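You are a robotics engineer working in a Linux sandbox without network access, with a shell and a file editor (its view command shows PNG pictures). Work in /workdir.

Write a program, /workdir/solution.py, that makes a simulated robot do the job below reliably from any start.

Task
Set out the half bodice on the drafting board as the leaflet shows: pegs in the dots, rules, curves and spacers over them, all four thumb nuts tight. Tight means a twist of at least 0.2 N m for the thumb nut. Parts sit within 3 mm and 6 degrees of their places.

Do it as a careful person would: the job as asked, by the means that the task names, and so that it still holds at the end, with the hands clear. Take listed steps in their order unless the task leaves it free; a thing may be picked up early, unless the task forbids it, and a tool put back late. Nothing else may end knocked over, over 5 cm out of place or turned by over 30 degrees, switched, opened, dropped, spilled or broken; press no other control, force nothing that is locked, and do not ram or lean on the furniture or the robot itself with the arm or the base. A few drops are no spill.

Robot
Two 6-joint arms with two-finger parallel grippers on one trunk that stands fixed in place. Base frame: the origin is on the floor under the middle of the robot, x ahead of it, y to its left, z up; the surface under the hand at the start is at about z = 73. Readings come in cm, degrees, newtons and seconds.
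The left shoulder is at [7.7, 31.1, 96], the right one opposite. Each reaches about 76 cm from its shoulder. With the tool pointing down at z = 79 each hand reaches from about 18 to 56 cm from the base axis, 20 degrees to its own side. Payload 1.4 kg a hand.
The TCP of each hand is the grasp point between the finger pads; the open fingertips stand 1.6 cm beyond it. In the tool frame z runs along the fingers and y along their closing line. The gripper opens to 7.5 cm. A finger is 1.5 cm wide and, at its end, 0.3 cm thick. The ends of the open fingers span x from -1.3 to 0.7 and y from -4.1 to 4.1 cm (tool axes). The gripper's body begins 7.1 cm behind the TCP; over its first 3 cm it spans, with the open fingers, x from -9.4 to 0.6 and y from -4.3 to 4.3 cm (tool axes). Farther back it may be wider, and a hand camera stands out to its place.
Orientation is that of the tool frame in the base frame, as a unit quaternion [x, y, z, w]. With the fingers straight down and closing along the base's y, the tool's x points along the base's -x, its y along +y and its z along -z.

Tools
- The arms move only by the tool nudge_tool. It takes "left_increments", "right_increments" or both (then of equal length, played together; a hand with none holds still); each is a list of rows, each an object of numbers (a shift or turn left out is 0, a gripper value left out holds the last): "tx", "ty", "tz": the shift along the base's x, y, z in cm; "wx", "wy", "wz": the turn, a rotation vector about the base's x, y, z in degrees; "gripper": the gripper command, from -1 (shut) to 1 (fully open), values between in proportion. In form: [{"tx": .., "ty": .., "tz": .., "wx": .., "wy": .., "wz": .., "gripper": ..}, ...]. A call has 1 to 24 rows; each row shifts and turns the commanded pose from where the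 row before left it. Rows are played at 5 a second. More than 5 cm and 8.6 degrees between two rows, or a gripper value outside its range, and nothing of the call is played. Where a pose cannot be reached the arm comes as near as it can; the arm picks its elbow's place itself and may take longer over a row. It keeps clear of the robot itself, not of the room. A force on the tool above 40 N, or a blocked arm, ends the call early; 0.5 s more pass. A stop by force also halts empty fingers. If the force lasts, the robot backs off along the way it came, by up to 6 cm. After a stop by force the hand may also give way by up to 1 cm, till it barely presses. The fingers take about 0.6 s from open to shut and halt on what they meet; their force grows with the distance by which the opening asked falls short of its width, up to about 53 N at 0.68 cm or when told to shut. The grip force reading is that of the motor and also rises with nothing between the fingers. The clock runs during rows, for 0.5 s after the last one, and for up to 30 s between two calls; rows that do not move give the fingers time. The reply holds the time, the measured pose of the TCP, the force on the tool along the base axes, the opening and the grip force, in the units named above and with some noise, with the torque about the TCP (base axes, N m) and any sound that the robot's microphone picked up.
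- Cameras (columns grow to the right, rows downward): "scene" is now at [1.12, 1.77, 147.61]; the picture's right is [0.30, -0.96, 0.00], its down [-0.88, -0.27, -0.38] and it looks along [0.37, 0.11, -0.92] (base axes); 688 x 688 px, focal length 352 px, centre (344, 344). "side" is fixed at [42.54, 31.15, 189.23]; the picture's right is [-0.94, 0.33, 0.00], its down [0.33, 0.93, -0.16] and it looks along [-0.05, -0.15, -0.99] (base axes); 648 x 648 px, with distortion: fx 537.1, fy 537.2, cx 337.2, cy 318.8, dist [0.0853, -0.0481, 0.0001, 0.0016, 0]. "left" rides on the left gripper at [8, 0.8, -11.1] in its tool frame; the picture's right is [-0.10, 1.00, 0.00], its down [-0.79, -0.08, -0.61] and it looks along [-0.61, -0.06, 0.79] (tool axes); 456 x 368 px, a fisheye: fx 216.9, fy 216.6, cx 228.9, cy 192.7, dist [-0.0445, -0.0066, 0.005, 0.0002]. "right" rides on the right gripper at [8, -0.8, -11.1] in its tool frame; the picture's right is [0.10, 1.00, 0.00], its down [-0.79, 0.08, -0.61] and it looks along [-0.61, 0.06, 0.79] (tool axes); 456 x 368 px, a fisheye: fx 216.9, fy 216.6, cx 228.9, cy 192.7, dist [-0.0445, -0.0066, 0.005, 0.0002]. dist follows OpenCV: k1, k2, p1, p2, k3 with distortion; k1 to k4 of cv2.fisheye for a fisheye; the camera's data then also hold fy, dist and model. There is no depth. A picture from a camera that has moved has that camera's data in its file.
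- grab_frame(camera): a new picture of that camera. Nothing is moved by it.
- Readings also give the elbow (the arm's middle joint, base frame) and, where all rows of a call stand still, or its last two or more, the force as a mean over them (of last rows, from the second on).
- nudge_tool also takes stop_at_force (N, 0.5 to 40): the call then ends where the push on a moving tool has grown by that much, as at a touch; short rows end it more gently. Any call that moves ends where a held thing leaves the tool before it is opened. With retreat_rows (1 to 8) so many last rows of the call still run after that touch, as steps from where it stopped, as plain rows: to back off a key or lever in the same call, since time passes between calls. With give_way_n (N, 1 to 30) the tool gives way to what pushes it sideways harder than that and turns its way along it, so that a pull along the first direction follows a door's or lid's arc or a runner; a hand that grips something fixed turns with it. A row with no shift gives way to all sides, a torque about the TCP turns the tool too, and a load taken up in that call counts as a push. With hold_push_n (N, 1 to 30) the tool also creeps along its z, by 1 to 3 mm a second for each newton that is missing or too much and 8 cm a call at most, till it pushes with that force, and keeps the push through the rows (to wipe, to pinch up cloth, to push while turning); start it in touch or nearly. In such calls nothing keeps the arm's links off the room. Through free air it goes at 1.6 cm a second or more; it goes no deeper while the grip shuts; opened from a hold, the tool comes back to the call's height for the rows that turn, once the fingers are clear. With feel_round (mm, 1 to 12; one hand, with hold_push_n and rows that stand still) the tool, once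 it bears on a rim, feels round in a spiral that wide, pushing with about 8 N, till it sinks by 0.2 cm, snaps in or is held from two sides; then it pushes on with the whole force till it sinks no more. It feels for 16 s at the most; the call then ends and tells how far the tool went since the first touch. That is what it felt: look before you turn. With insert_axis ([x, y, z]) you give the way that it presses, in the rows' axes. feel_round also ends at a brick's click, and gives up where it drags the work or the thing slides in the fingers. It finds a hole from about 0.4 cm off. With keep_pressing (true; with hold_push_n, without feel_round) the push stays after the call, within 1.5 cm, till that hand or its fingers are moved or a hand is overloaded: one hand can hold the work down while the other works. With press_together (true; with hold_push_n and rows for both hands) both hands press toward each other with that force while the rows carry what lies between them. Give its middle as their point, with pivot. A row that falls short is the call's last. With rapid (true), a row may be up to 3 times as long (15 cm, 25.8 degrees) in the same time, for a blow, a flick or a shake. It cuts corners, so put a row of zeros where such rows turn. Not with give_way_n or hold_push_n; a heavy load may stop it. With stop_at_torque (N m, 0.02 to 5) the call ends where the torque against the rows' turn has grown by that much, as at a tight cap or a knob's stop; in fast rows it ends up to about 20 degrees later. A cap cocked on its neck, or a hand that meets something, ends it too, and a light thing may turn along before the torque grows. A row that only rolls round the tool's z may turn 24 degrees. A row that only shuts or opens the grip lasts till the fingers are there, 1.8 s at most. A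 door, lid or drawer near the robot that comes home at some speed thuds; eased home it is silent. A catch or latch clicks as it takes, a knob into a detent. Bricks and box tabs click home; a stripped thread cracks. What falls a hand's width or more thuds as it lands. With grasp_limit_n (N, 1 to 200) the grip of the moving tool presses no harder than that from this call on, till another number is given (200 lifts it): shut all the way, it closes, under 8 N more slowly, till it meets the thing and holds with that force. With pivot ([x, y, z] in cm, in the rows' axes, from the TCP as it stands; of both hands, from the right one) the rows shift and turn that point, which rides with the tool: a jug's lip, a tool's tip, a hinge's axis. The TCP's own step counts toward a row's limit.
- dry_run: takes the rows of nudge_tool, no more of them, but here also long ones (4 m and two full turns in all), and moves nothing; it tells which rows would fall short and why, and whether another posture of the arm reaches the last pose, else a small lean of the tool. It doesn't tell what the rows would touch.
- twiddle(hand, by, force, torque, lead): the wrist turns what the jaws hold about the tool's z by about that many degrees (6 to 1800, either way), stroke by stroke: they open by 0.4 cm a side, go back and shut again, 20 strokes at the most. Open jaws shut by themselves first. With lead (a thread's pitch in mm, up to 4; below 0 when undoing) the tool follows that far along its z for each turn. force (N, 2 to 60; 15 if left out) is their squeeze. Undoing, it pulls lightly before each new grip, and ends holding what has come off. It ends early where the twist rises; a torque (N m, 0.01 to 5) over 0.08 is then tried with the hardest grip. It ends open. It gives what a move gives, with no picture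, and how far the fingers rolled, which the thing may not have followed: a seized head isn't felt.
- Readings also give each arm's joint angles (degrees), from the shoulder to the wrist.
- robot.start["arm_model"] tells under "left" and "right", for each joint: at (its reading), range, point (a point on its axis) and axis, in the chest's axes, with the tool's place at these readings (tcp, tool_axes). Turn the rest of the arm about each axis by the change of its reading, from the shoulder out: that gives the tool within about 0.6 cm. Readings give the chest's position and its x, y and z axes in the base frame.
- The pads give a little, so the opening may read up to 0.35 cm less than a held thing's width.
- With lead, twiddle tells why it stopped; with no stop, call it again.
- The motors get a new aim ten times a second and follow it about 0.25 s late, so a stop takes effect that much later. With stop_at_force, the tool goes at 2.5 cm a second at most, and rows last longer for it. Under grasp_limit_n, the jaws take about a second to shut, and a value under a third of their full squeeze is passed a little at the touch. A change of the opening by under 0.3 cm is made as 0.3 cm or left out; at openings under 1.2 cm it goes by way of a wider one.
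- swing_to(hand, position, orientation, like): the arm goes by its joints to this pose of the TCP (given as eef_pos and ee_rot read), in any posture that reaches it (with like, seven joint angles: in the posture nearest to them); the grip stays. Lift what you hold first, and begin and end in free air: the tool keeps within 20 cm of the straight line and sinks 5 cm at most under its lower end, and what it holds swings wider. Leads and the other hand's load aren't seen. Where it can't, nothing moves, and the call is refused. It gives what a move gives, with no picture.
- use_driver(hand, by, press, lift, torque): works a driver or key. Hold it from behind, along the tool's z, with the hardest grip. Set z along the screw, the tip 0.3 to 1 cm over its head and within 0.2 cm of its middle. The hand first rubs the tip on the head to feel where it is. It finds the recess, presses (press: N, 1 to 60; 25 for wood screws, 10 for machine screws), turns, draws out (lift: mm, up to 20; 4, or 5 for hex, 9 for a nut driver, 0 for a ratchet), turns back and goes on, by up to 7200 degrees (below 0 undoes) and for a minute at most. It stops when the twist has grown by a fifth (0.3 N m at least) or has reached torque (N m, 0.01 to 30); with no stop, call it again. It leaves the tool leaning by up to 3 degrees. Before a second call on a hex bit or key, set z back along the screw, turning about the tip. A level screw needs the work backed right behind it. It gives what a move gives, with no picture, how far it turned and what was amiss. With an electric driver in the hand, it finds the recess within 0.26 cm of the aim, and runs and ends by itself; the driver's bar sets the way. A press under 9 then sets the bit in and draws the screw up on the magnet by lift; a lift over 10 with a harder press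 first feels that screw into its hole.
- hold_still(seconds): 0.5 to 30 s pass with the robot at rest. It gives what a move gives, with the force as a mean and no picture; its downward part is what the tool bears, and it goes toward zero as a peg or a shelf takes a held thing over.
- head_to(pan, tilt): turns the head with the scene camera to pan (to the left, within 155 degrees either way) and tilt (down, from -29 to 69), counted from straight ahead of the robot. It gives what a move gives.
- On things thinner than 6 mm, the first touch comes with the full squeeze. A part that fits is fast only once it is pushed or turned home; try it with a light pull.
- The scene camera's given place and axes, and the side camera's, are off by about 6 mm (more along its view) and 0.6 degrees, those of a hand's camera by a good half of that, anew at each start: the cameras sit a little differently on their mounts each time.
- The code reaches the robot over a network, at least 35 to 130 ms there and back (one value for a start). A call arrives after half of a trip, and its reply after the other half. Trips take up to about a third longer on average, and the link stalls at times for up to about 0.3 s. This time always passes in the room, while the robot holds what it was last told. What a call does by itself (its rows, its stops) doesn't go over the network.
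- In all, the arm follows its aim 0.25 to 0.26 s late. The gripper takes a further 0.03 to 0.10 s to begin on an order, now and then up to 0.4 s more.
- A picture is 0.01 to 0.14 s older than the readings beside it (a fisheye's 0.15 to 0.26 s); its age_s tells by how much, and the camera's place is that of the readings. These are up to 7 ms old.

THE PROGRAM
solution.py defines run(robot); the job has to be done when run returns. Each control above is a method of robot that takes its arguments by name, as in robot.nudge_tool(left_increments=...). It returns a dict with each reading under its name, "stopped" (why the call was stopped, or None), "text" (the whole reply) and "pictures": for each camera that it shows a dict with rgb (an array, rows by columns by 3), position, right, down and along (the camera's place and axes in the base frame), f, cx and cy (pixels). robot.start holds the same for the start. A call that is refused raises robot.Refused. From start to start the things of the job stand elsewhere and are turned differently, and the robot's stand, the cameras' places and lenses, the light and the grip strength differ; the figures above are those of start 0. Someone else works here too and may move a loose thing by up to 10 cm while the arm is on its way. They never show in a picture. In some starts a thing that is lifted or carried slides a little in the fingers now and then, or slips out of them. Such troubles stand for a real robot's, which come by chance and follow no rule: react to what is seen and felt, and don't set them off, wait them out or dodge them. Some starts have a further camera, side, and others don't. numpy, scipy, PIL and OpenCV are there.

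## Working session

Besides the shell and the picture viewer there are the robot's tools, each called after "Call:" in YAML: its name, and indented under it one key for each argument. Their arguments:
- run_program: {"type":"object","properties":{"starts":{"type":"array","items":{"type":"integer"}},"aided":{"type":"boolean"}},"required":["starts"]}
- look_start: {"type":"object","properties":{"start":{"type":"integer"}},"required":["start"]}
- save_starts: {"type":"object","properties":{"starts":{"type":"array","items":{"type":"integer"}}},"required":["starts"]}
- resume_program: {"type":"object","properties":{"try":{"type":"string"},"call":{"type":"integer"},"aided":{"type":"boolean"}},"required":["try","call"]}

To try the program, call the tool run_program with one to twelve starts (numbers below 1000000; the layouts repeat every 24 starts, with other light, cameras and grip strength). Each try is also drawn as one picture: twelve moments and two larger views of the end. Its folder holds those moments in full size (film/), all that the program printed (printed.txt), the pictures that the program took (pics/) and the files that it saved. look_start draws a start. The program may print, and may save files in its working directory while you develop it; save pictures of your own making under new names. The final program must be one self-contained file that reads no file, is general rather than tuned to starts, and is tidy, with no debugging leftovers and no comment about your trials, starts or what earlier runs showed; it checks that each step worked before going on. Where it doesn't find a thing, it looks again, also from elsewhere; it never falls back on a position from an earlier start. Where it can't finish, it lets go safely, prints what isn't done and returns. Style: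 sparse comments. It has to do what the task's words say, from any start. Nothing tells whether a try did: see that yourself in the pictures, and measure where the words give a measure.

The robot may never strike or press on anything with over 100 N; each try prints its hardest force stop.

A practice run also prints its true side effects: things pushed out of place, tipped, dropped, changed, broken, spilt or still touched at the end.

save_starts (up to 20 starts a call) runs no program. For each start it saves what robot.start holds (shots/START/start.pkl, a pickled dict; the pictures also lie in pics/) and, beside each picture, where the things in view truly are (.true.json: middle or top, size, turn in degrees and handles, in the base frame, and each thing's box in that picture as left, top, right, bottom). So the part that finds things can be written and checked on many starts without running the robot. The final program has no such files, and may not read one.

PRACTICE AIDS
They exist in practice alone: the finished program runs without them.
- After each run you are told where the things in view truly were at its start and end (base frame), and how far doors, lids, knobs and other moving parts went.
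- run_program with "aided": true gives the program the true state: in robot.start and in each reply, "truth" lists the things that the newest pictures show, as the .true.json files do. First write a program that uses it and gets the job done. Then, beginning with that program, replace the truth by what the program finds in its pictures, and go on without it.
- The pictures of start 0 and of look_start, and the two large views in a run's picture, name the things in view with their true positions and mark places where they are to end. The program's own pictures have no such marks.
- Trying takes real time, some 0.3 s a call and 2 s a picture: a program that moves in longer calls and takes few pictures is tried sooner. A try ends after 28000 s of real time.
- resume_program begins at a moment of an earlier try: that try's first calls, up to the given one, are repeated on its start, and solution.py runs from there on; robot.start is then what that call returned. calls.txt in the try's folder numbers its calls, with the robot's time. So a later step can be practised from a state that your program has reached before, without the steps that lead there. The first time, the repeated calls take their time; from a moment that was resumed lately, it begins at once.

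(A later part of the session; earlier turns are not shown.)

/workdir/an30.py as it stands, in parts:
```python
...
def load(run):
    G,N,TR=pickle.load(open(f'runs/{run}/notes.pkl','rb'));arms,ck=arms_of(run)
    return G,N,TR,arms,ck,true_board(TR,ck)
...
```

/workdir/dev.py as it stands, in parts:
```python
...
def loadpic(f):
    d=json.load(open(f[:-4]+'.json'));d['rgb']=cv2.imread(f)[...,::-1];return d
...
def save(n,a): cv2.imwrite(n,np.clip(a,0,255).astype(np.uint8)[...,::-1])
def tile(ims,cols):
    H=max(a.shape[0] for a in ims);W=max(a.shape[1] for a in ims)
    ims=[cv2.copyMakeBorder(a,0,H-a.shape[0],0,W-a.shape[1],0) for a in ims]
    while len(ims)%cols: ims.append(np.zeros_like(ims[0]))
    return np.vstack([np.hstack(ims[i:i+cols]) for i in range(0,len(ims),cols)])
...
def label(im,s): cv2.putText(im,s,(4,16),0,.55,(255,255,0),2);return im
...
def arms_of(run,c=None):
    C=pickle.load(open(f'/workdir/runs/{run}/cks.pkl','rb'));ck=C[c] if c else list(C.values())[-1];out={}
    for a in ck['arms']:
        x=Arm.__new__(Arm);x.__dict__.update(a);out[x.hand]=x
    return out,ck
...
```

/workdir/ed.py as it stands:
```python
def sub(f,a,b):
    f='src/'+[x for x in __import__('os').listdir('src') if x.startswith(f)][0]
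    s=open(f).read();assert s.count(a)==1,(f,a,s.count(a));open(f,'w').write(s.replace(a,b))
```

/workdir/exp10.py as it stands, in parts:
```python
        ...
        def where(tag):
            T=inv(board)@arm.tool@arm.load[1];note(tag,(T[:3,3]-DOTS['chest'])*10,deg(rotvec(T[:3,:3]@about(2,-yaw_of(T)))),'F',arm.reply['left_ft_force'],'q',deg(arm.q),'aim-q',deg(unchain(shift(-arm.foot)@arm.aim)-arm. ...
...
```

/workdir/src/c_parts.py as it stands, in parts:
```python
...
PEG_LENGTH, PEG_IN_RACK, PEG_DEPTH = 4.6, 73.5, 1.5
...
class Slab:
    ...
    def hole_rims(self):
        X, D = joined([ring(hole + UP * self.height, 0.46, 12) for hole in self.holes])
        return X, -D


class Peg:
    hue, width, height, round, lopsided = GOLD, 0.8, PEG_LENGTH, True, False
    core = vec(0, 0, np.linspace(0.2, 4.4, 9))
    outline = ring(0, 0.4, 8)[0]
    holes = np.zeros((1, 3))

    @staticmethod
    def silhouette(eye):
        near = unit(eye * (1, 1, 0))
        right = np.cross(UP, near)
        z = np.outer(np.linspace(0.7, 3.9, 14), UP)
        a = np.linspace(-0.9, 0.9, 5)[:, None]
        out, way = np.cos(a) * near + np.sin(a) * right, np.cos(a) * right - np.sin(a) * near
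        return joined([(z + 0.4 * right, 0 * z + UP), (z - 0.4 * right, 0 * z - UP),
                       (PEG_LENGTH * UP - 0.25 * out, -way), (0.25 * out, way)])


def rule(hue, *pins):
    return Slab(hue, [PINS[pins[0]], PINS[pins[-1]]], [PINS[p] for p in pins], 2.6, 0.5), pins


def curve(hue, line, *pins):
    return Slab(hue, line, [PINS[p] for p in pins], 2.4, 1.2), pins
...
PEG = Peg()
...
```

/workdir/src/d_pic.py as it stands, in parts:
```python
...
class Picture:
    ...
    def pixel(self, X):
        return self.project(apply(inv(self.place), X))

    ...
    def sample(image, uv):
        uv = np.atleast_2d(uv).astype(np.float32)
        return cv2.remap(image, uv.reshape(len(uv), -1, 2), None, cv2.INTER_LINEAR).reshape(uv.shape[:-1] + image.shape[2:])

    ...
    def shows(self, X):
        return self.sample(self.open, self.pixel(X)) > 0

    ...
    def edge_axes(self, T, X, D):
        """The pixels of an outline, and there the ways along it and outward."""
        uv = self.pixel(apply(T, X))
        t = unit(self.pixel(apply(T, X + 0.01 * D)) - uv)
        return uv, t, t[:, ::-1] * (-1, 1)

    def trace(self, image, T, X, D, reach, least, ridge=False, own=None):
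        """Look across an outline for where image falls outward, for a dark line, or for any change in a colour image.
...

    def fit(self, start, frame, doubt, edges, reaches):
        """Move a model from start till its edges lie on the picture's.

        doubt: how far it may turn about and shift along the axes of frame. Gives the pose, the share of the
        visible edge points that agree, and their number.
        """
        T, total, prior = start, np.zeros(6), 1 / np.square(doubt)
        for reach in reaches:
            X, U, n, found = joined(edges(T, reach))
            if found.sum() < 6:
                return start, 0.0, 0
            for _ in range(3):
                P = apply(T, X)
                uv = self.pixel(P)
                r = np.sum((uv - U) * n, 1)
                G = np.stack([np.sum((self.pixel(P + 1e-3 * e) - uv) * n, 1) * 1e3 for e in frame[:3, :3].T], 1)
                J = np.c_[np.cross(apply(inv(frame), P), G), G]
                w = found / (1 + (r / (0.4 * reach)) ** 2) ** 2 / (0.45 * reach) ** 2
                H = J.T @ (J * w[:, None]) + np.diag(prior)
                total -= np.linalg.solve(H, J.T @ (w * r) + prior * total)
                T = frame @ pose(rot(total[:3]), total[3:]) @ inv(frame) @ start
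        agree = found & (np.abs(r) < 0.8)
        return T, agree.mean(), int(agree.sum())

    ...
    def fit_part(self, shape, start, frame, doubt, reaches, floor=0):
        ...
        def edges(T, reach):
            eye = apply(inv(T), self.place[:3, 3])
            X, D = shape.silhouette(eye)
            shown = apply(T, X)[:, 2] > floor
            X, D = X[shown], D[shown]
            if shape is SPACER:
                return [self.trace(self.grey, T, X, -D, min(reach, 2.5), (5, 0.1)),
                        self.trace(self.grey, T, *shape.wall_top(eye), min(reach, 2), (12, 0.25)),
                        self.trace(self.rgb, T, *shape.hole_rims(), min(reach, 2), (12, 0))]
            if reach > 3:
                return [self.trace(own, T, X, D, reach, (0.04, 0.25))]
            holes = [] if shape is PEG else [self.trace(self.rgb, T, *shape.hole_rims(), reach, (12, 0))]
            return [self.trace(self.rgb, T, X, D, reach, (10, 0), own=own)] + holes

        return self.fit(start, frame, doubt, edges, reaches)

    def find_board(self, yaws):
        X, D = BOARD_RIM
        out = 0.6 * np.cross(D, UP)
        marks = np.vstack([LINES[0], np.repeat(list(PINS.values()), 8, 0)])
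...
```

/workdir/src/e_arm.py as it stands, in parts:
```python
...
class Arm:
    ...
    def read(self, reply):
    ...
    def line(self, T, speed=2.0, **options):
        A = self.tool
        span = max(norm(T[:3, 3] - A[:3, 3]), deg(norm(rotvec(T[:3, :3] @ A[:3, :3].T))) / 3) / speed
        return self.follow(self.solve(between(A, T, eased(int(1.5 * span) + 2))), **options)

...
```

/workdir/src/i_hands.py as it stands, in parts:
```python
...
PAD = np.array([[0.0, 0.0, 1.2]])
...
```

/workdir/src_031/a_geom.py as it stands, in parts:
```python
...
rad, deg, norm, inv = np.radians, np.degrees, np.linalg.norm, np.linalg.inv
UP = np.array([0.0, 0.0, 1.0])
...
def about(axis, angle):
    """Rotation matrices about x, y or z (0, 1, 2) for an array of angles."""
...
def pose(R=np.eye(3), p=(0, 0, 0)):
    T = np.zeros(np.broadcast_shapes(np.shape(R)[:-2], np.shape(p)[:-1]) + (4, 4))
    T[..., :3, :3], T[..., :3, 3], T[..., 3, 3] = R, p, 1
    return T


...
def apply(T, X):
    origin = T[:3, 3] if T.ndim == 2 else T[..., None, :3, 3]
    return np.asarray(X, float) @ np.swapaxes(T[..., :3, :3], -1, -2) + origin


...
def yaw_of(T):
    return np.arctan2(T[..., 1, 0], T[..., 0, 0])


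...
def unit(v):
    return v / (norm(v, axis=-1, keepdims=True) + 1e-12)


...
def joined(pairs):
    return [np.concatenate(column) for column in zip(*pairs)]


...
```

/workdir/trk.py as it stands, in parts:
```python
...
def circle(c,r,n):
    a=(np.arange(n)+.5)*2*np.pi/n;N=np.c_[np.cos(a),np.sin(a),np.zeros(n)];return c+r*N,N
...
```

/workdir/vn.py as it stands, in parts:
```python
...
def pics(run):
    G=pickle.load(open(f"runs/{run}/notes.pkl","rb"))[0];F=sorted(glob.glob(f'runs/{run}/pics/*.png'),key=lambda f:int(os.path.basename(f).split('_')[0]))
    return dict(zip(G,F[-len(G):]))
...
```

```bash
cd /workdir && cat > an42.py <<'EOF'
# rectified strips along held pegs
from vn import *
ims=[]
for run in sys.argv[2:]:
    run='033_start'+run;G,N,TR=pickle.load(open(f'runs/{run}/notes.pkl','rb'));P=pics(run)
    H=[n for n in N if n[0]=='held' and n[4]=='peg']
    for tag,m,place,op,name,T in H[::int(sys.argv[1])][:16]:
        p=Picture(loadpic(P[m]));p.place=place
        a,b=p.pixel(apply(T,[(0,0,0),(0,0,4.6)]));way=unit(a-b);n=way[::-1]*(-1,1)
        s=np.arange(-70,25,1/4);c=np.arange(-14,14,1/4)
        uv=(a+s[:,None,None]*way+c[:,None]*n).astype(np.float32)
        im=cv2.remap(p.rgb,uv,None,cv2.INTER_CUBIC);im*=230/np.percentile(p.rgb,98)
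        for x in (a,b):
            i=int(((x-a)@way+70)*4);cv2.line(im,(0,i),(12,i),(255,0,0),1);cv2.line(im,(100,i),(112,i),(255,0,0),1)
        ims.append(label(im,run[-2:]+':%d'%m))
save('v/a.png',tile(ims,16))
EOF
python3 an42.py 4 30 38 47
```

```text
(no output)
```

View /workdir/v/a.png

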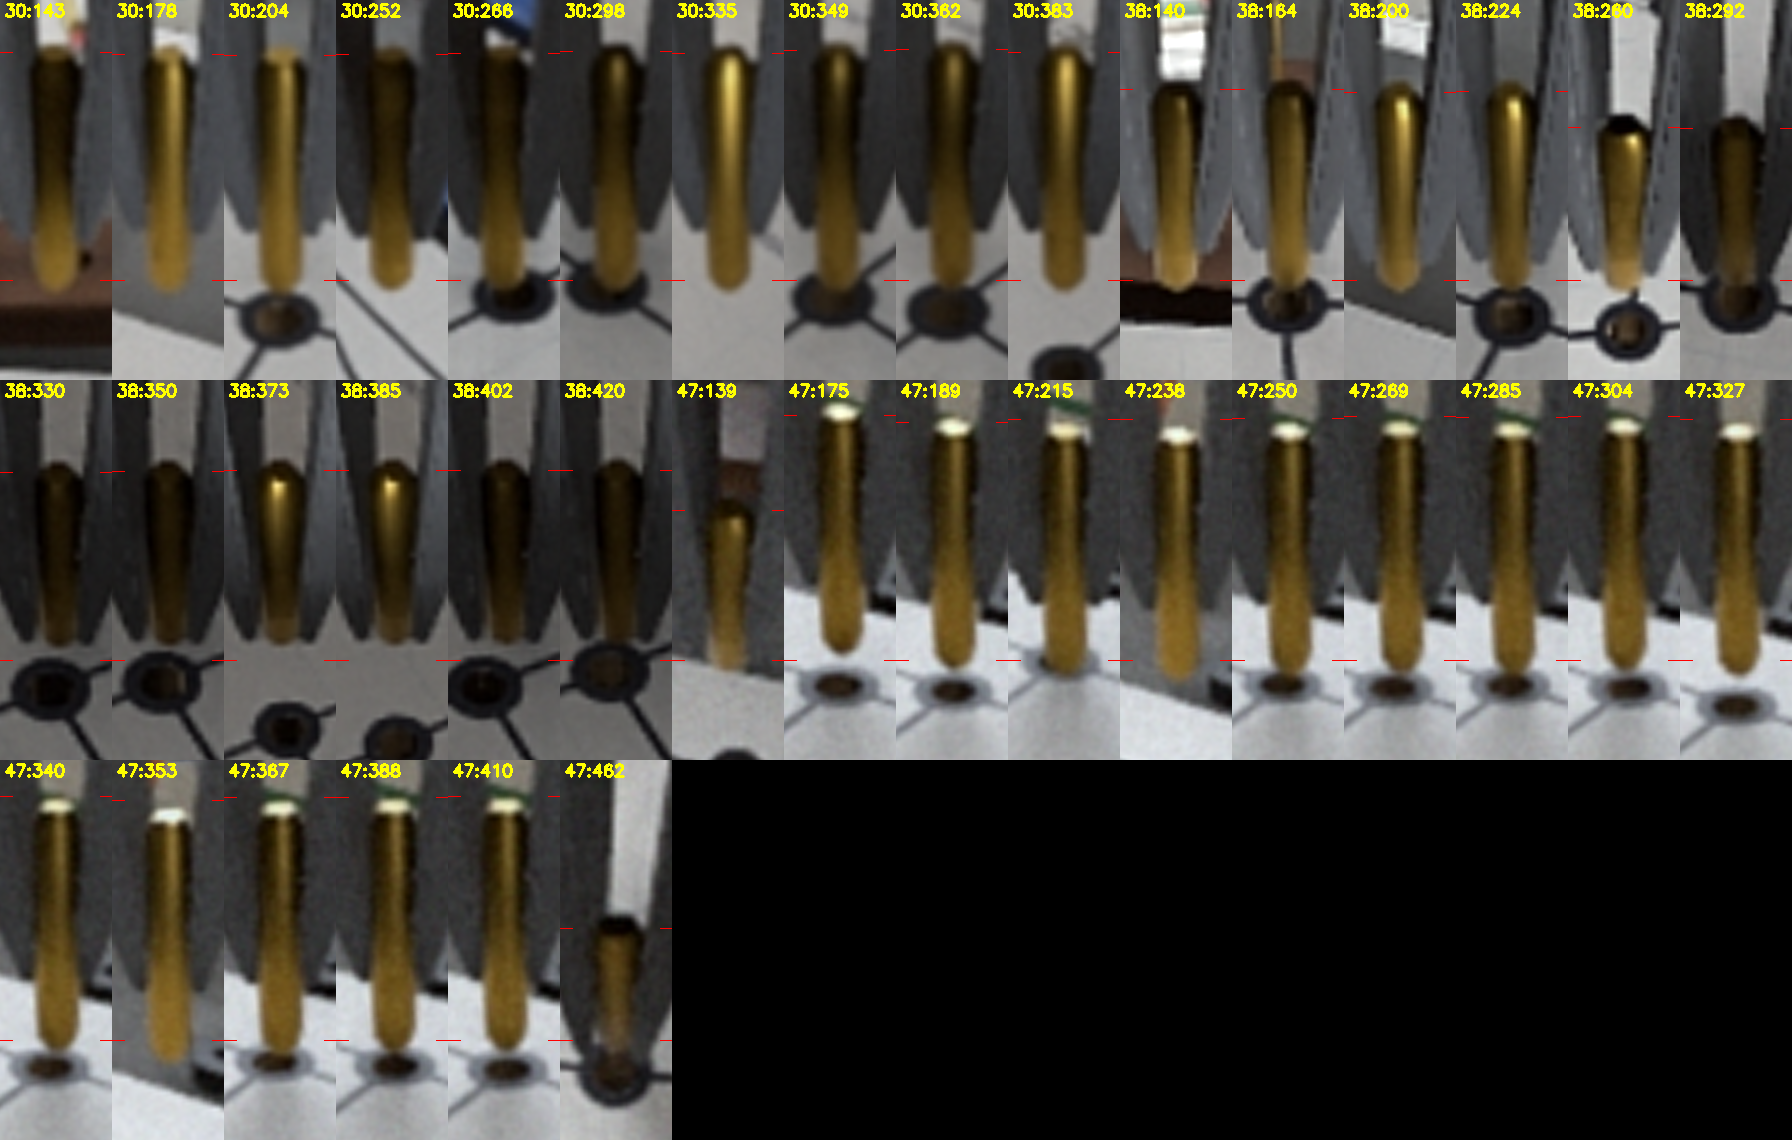

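```bash
cd /workdir && cat > an43.py <<'EOF'
from vn import *
ims=[]
for run,nums in (('47',(189,250,340,367,388,410)),('30',(178,335,383,204)),('38',(200,260))):
    run='033_start'+run;G,N,TR=pickle.load(open(f'runs/{run}/notes.pkl','rb'));P=pics(run)
    for tag,m,place,op,name,T in N:
        if tag!='held' or m not in nums: continue
        p=Picture(loadpic(P[m]));p.place=place
        eye=apply(inv(T),place[:3,3]);v=unit(-eye);near=unit(eye*(1,1,0));right=np.cross(UP,near);up=np.cross(right,v);up*=np.sign(up[2])
        s=np.arange(1.2,-.6,-.005);c=np.arange(-.7,.7,.005)
        uv=p.pixel(apply(T,s[:,None,None]*up+c[:,None]*right)).astype(np.float32)
        im=cv2.remap(p.rgb,uv,None,cv2.INTER_CUBIC);im*=230/np.percentile(p.rgb,98)
        th=np.arccos(-v[2]);cz=.4*np.sin(th)
        cv2.circle(im,(140,int((1.2-cz)*200)),80,(0,255,0),1)
        cv2.line(im,(0,240),(30,240),(255,0,0),1)
        ims.append(label(im,run[-2:]+':%d %d'%(m,deg(th))))
save('v/a.png',tile(ims,6))
EOF
python3 an43.py
```

```text
(no output)
```

View /workdir/v/a.png

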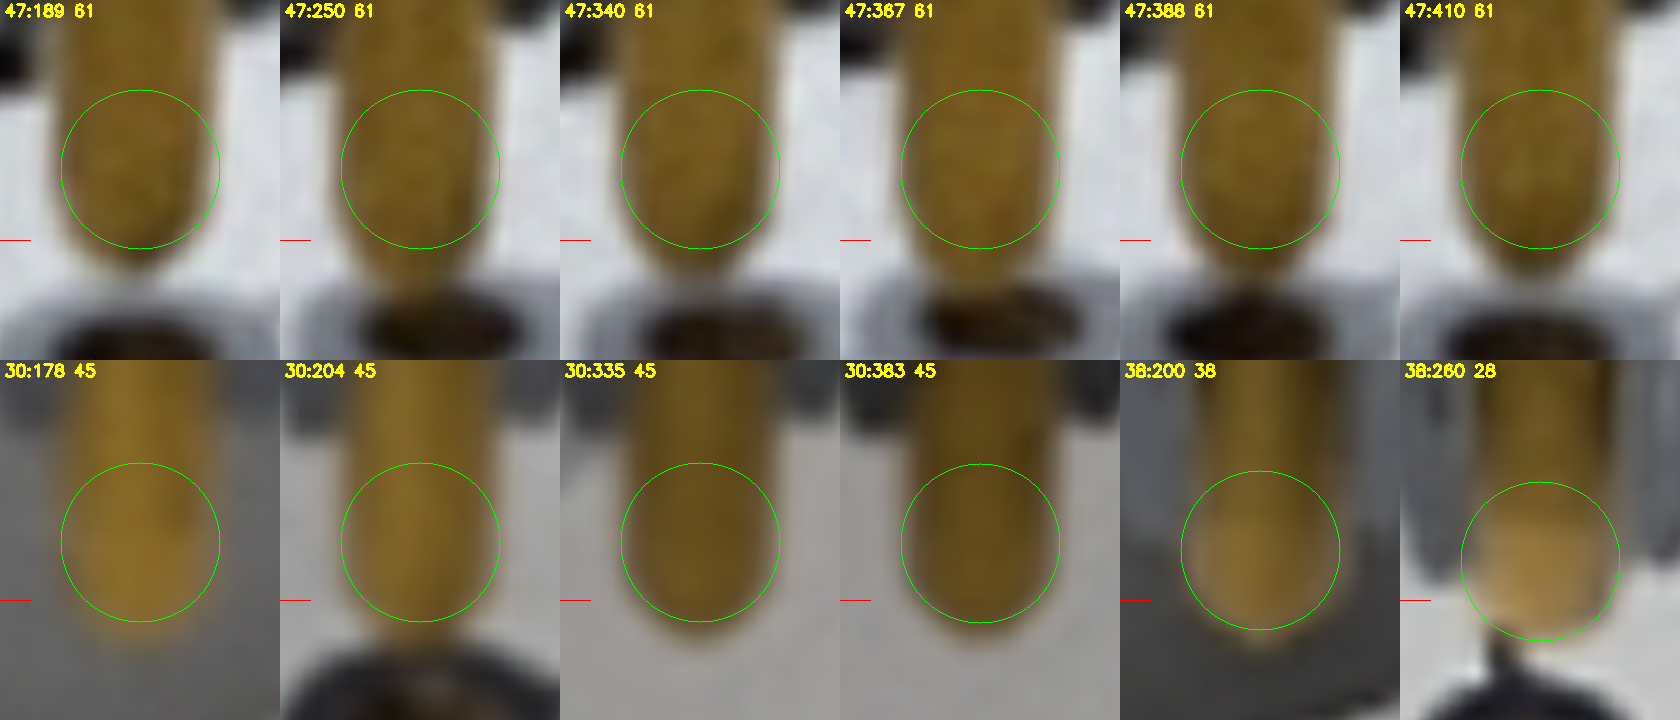

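```bash
cd /workdir && sed -i 's/s=np.arange(1.2,-.6,-.005)/s=np.arange(.8,-1,-.005)/; s/uv=p.pixel(apply(T,s\[:,None,None\]\*up/uv=p.pixel(apply(T,4.6*UP+s[:,None,None]*up/; s/eye=apply(inv(T),place\[:3,3\]);/eye=apply(inv(T),place[:3,3])-4.6*UP;/; /cv2.circle/d; s/(0,240),(30,240)/(0,160),(30,160)/' an43.py && sed -i "s/(189,250,340,367,388,410)/(175,189,250,340,462,139)/; s/(178,335,383,204)/(178,335,383,204,143,298)/; s/(200,260)/(200,260,140,330,373,224)/" an43.py && python3 an43.py
```

```text
(no output)
```

View /workdir/v/a.png

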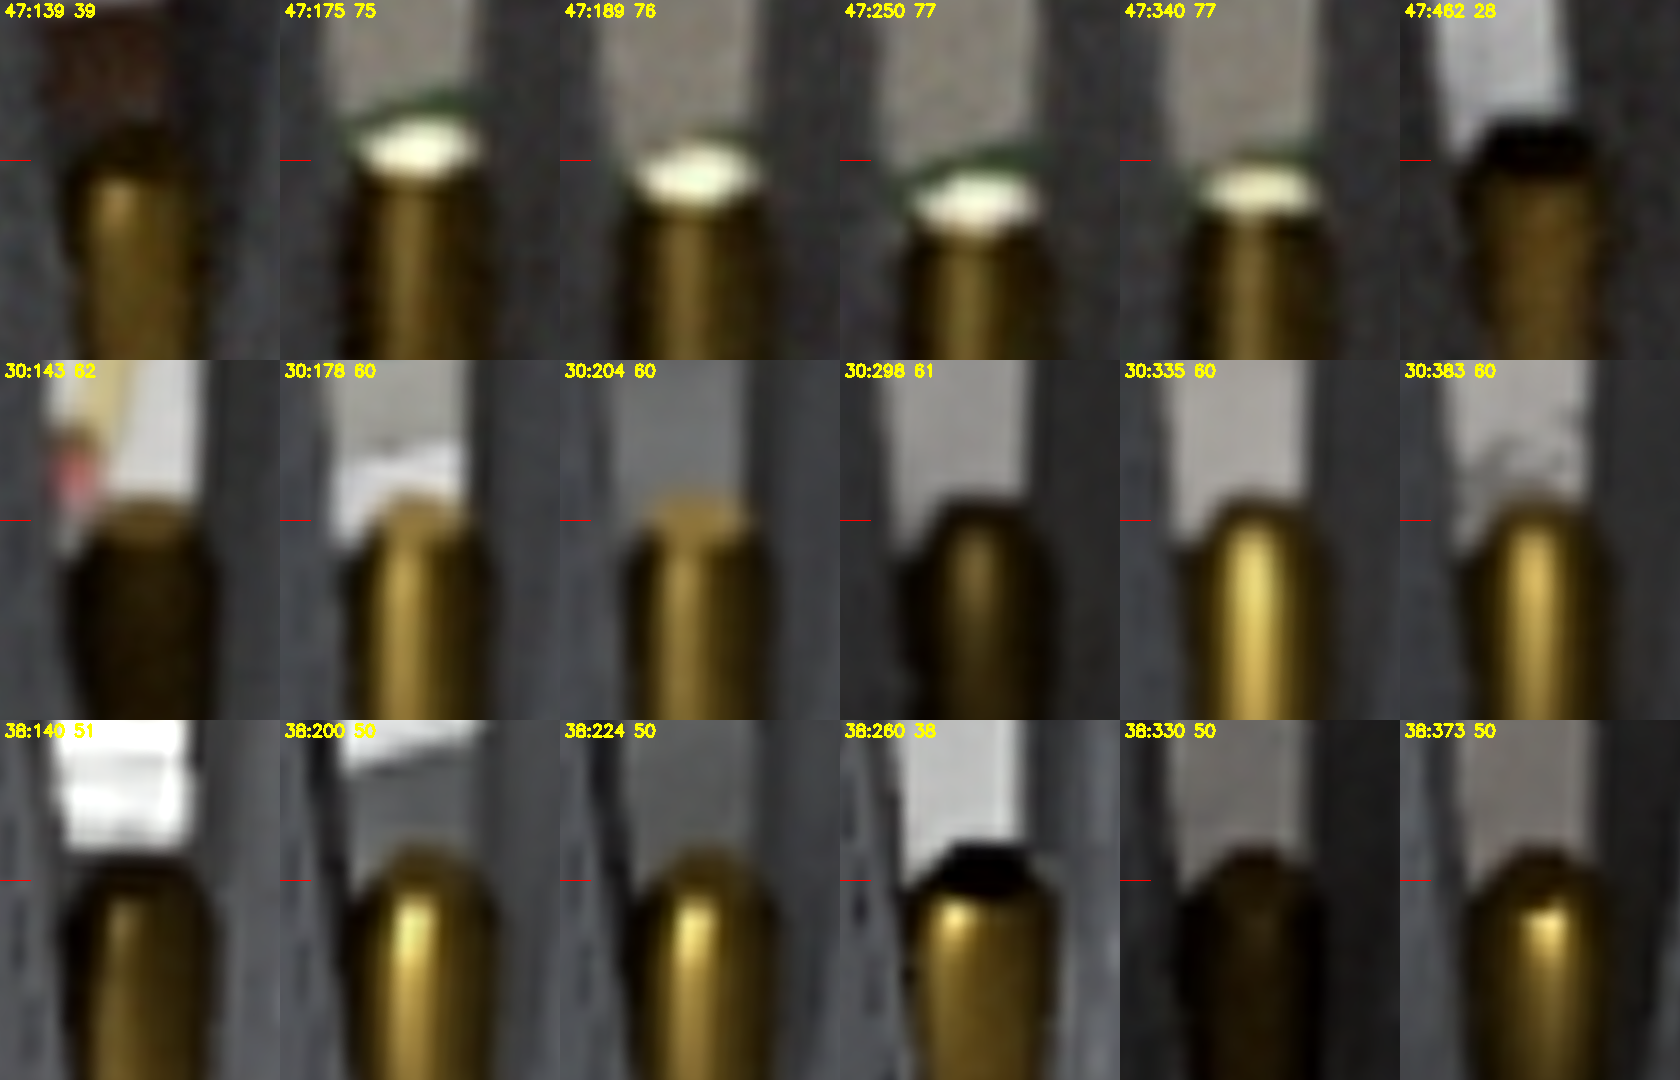

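```bash
cd /workdir && rm -rf src_033 && cp -r src src_033 && cat > e1.py <<'EOF'
from ed import sub
s=open('src/c_parts.py').read()
a=s.index('    @staticmethod\n    def silhouette(eye):');b=s.index('def rule(')
s=s[:a]+'''    @staticmethod
    def silhouette(eye):
        right, z = 0.4 * unit(np.cross(UP, eye)), np.outer(np.linspace(0.6, 4.0, 12), UP)
        return joined([(z + right, 0 * z + UP), (z - right, 0 * z - UP)])

    @staticmethod
    def end(eye, top):
        """The outline of a chamfered end as seen from eye."""
        centre, outward = top * PEG_LENGTH * UP, (2 * top - 1) * UP
        toward, a = unit(eye - centre), np.linspace(-0.6, 0.6, 9)[:, None]
        ways = np.cos(a) * unit(outward - (outward @ toward) * toward) + np.sin(a) * unit(np.cross(UP, eye))
        cap, shoulder = 0.21 * unit(ways * (1, 1, 0)), 0.4 * unit(ways * (1, 1, 0)) - 0.35 * outward
        return centre + np.where(np.sum((cap - shoulder) * ways, 1)[:, None] > 0, cap, shoulder), np.cross(toward, ways)


'''+s[b:]
open('src/c_parts.py','w').write(s)
sub('d','''    def fit(self, start,''','''    def peg_end(self, gold, T, top, reach):
        """Like trace, for a whole end of a peg. Its top may be black, golden or gleaming."""
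        X, D = PEG.end(apply(inv(T), self.place[:3, 3]), top)
        uv, _, n = self.edge_axes(T, X, D)
        cap = top * 2 * norm(uv[4] - self.pixel(apply(T, PEG_LENGTH * UP)))
        slides = np.arange(-reach, reach + 0.1, 0.2)
        at = uv + slides[:, None, None] * n[4]

        def change(at):
            step = norm(self.sample(self.rgb, at - 0.8 * n) - self.sample(self.rgb, at + 0.8 * n), axis=2)
            return (step / (step + 40)).mean(1)

        inside = np.mean([self.sample(gold, at[:, 3:6] - (cap + k) * n[4]) for k in (1.5, 3, 4.5)], (0, 2))
        outside = np.mean([self.sample(gold, at + k * n) for k in (2.5, 4)], (0, 2))
        score = (change(at) + 0.5 * top * change(at - cap * n[4])) * np.clip(inside - outside + 0.1, 0, 0.6)
        k = np.argmax(score / (1 + 0.3 * (slides / reach) ** 2))
        return X, at[k], n, self.shows(apply(T, X)) & (score[k] > 0.06)

    def fit(self, start,''')
sub('d','''            if reach > 3:
                return [self.trace(own, T, X, D, reach, (0.04, 0.25))]
            holes = [] if shape is PEG else [self.trace(self.rgb, T, *shape.hole_rims(), reach, (12, 0))]
            return [self.trace(self.rgb, T, X, D, reach, (10, 0), own=own)] + holes
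''','''            if reach > 3:
                found = [self.trace(own, T, X, D, min(reach, 6), (0.04, 0.25))]
            else:
                found = [self.trace(self.rgb, T, X, D, reach, (10, 0), own=own)]
            if shape is PEG:
                found += [self.peg_end(np.minimum(own / 0.3, 1), T, top, reach) for top in (0, 1) if top or T[2, 3] > floor]
            elif reach <= 3:
                found.append(self.trace(self.rgb, T, *shape.hole_rims(), reach, (12, 0)))
            return found
''')
EOF
python3 e1.py && cat > an44.py <<'EOF'
from vn import *
ims=[];rng=np.random.default_rng(0)
for run in sys.argv[2:]:
    run='033_start'+run;G,N,TR=pickle.load(open(f'runs/{run}/notes.pkl','rb'));P=pics(run);arms,ck=arms_of(run)
    H=[n for n in N if n[0]=='held' and n[4]=='peg']
    for tag,m,place,op,name,T in H[::int(sys.argv[1])][:16]:
        p=Picture(loadpic(P[m]));p.place=place;tool=place@inv(arms['left' if 'left' in P[m] else 'right'].mount)
        frame=pose(about(2,yaw_of(tool)),apply(tool,PAD)[0]);R=[]
        for sl,tp in ((0,0),(.3,-4),(-.3,4)):
            S=frame@pose(about(1,rad(tp)),(sl,0,0))@inv(frame)@T
            F,share,count=p.fit_part(PEG,S,frame,(rad(.4),rad(4),1e-4,.35,.1,.05),(12,6,3,2,1.5));R.append((F,share))
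        F=R[0][0];tr=[t for t in TR[m] if 'peg' in t['name'] and norm(np.array(t['centre'])-apply(F,2.3*UP))<3]
        print(run[-2:],m,'share',np.round([r[1] for r in R],2),'tip',np.array([apply(inv(frame),r[0][:3,3])[0]*10 for r in R]).round(1),'old %.1f'%(apply(inv(frame),T[:3,3])[0]*10),'lean',np.array([deg((inv(frame)@r[0])[0,2]) for r in R]).round(1),'old %.1f'%deg((inv(frame)@T)[0,2]),[t['tilt'] for t in tr])
        a,b=p.pixel(apply(F,[(0,0,0),(0,0,4.6)]));way=unit(a-b);n=way[::-1]*(-1,1)
        s=np.arange(-70,25,1/4);c=np.arange(-14,14,1/4)
        uv=(a+s[:,None,None]*way+c[:,None]*n).astype(np.float32)
        im=cv2.remap(p.rgb,uv,None,cv2.INTER_CUBIC);im*=230/np.percentile(p.rgb,98);eye=apply(inv(F),place[:3,3])
        for x in p.pixel(apply(F,np.vstack([PEG.silhouette(eye)[0],PEG.end(eye,0)[0],PEG.end(eye,1)[0]]))):
            cv2.circle(im,(int(((x-a)@n+14)*4+.5),int(((x-a)@way+70)*4+.5)),1,(255,0,0),-1)
        ims.append(label(im,run[-2:]+':%d'%m))
save('v/a.png',tile(ims,16))
EOF
python3 an44.py 4 30 38 47 46
```

```text
30 143 share [0.81 0.81 0.81] tip [-1.6  2.1 -1.9] old -2.3 lean [-3.3 -8.8 -3.8] old -1.4 [1]
30 178 share [0.79 0.79 0.64] tip [ 1.6  2.  -6.6] old 0.6 lean [-8.2 -8.6  1.9] old -0.9 [1]
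30 204 share [0.88 0.88 0.88] tip [1.  0.9 0.5] old -0.6 lean [-2.6 -3.3 -2.5] old 0.0 [0]
30 252 share [0.74 0.74 0.76] tip [-1.5 -1.6 -2. ] old -2.0 lean [-2.2 -2.1 -2.2] old -0.0 [0]
30 266 share [0.67 0.69 0.69] tip [-0.4 -0.1 -1.1] old -1.3 lean [-6.3 -6.6 -6.8] old 0.5 [1]
30 298 share [0.79 0.81 0.81] tip [1.2 6.8 0.7] old 0.5 lean [-2.1 -9.4 -2.1] old -0.4 [1]
30 335 share [0.86 0.86 0.86] tip [0.4 0.4 0.1] old -0.1 lean [-1.8 -1.9 -2.1] old -0.2 [0]
30 349 share [0.74 0.74 0.74] tip [1.7 1.9 1.5] old 1.0 lean [-1.5 -2.3 -1.7] old -0.3 [0]
30 362 share [0.79 0.81 0.79] tip [1.9 1.8 1.4] old 1.3 lean [-0.6 -0.9 -0.6] old 0.6 [0]
30 383 share [0.81 0.81 0.81] tip [1.6 1.8 1.4] old 1.2 lean [-1.  -1.7 -1.4] old -0.2 [1]
38 140 share [0.74 0.74 0.76] tip [0.6 0.6 0.3] old 0.1 lean [-2.7 -2.8 -2.8] old -1.1 [0]
38 164 share [0.74 0.76 0.76] tip [0.3 0.2 0. ] old -0.4 lean [-1.3 -1.5 -1.5] old 0.2 [1]
38 200 share [0.83 0.83 0.83] tip [-2.2 -2.2 -2.5] old -2.6 lean [-2.  -2.3 -2.2] old -0.8 [0]
38 224 share [0.83 0.83 0.83] tip [-1.6 -1.7 -1.9] old -1.8 lean [0.4 0.3 0.3] old 0.9 [1]
38 260 share [0.74 0.71 0.79] tip [ 0.1  1.9 -0.1] old -0.3 lean [-1.5 -3.9 -1.4] old -0.2 [1]
38 292 share [0.74 0.74 0.74] tip [-2.8 -2.8 -2.9] old -2.1 lean [1.7 1.6 1.7] old 1.4 [3]
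38 330 share [0.93 0.93 0.86] tip [-5.9 -6.1 -8.4] old -3.2 lean [3.6 3.2 7. ] old 0.7 [8]
38 350 share [0.83 0.6  0.86] tip [-6.2  0.5 -7.9] old -2.2 lean [ 5.1 -4.2  7.6] old 0.8 [8]
38 373 share [0.83 0.45 0.83] tip [-6.9  2.1 -6.8] old -1.1 lean [ 6.2 -5.   6.1] old -0.5 [7]
38 385 share [0.86 0.52 0.86] tip [-7.1  2.3 -7. ] old -1.2 lean [ 6.7 -4.9  7. ] old 0.1 [7]
38 402 share [0.79 0.9  0.79] tip [-7.4 -4.5 -7.3] old -1.5 lean [7.8 3.8 7.8] old 1.0 [8]
38 420 share [0.83 0.69 0.81] tip [-7.4  6.9 -7.4] old -1.5 lean [  7.7 -11.1   7.9] old 0.9 [8]
47 139 share [0.83 0.83 0.83] tip [-1.1 -1.1 -1.4] old -1.7 lean [-1.6 -1.7 -1.5] old 0.1 [0]
47 175 share [0.93 0.93 0.9 ] tip [-1.3 -1.3 -2.4] old 2.4 lean [-0.5 -1.3  2.5] old 0.7 [7]
47 189 share [0.93 0.93 0.95] tip [-3.1 -3.4 -3.6] old -3.8 lean [ 0.  -0.4  3. ] old 1.0 [8]
47 215 share [0.93 0.93 0.9 ] tip [3.1 3.8 2.2] old -2.4 lean [-4.7 -5.9 -0.6] old -0.6 [6]
47 238 share [0.9  0.83 0.9 ] tip [0.6 7.2 0.1] old -3.6 lean [ 1.7 -5.9  2.4] old 0.8 [7]
47 250 share [0.93 0.9  0.93] tip [1.8 2.3 1.3] old -2.3 lean [ 0.  -0.8  0.3] old 0.7 [7]
47 269 share [0.86 0.86 0.93] tip [ 3.9  3.7 -0.7] old -1.3 lean [-1.7 -1.9  6.5] old 0.4 [7]
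47 285 share [0.98 0.98 0.98] tip [2.2 2.3 1.9] old -1.7 lean [-0.4 -1.7 -0.2] old 0.2 [7]
47 304 share [0.9  0.93 0.9 ] tip [-0.2  3.3 -0.7] old -1.0 lean [ 2.  -1.9  5.9] old 0.7 [7]
47 327 share [0.95 0.93 0.9 ] tip [ 0.1 -0.3 -0.2] old -3.0 lean [1.9 1.8 5.8] old 1.3 [8]
47 340 share [0.95 0.95 0.9 ] tip [-0.5 -1.  -0.8] old -1.0 lean [2.4 1.9 6.2] old 0.8 [7]
47 353 share [0.88 0.9  0.9 ] tip [ 0.8  0.6 -0.4] old -4.3 lean [4.  0.2 5.4] old 0.7 [7]
47 367 share [0.88 0.83 0.88] tip [1.9 9.3 1.6] old -1.8 lean [-1.  -8.8 -1.5] old 0.2 [7]
47 388 share [0.93 0.93 0.9 ] tip [ 2.9  3.  -1.1] old -1.1 lean [-2.7 -3.6  5.3] old 0.0 [7]
47 410 share [0.93 0.95 0.93] tip [ 0.1  0.  -0.3] old -0.9 lean [ 0.5 -0.8  4.3] old 0.1 [7]
47 462 share [0.79 0.67 0.71] tip [-4.   4.9 -4.3] old -3.8 lean [  0.6 -11.    0.9] old 1.4 [2]
46 133 share [0.83 0.81 0.83] tip [ 0.2  0.1 -0. ] old -0.5 lean [-2.4 -2.4 -2.5] old -0.6 [0]
46 169 share [0.52 0.4  0.69] tip [-3.9  5.1 -8.2] old 2.2 lean [ 4.9 -4.2  9.2] old 0.4 [8]
46 186 share [0.69 0.71 0.69] tip [-5.   1.2 -5.3] old 0.6 lean [7.  4.2 7.7] old 1.1 [8]
46 202 share [0.71 0.74 0.71] tip [-2.5 -2.7 -2.3] old -0.6 lean [8.  5.  9.6] old 0.7 [8]
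46 226 share [0.74 0.74 0.71] tip [-3.2 -1.9 -3.2] old 1.1 lean [6.9 1.3 7.5] old -0.5 [7]
46 244 share [0.71 0.71 0.67] tip [-3.9 -3.7 -3.6] old 0.2 lean [8.4 5.3 8.8] old 0.9 [8]
46 263 share [0.74 0.74 0.74] tip [-3.  -3.3 -3.5] old -3.3 lean [7.8 7.1 7.6] old 6.1 [7]
46 285 share [0.74 0.71 0.74] tip [ 7.5  7.5 -0.5] old -0.7 lean [-4.8 -4.7 -0.1] old 0.5 [1]
46 308 share [0.74 0.74 0.74] tip [-1.5 -1.7 -1.9] old -1.9 lean [0.9 0.3 0.8] old 0.1 [1]
46 344 share [0.79 0.81 0.79] tip [0.3 0.3 0. ] old -0.2 lean [-0.7 -0.9 -0.9] old 0.7 [0]
46 374 share [0.74 0.76 0.71] tip [0.6 0.6 0.1] old -0.1 lean [-2.  -1.9 -1.8] old 1.8 [1]
46 409 share [0.81 0.83 0.81] tip [-2.2 -1.9 -2.6] old -2.8 lean [-1.7 -2.2 -1.5] old 0.1 [1]
46 456 share [0.81 0.83 0.81] tip [-1.9  2.9 -2.8] old -2.5 lean [-2.3 -8.5 -1.3] old 1.2 [1]
```

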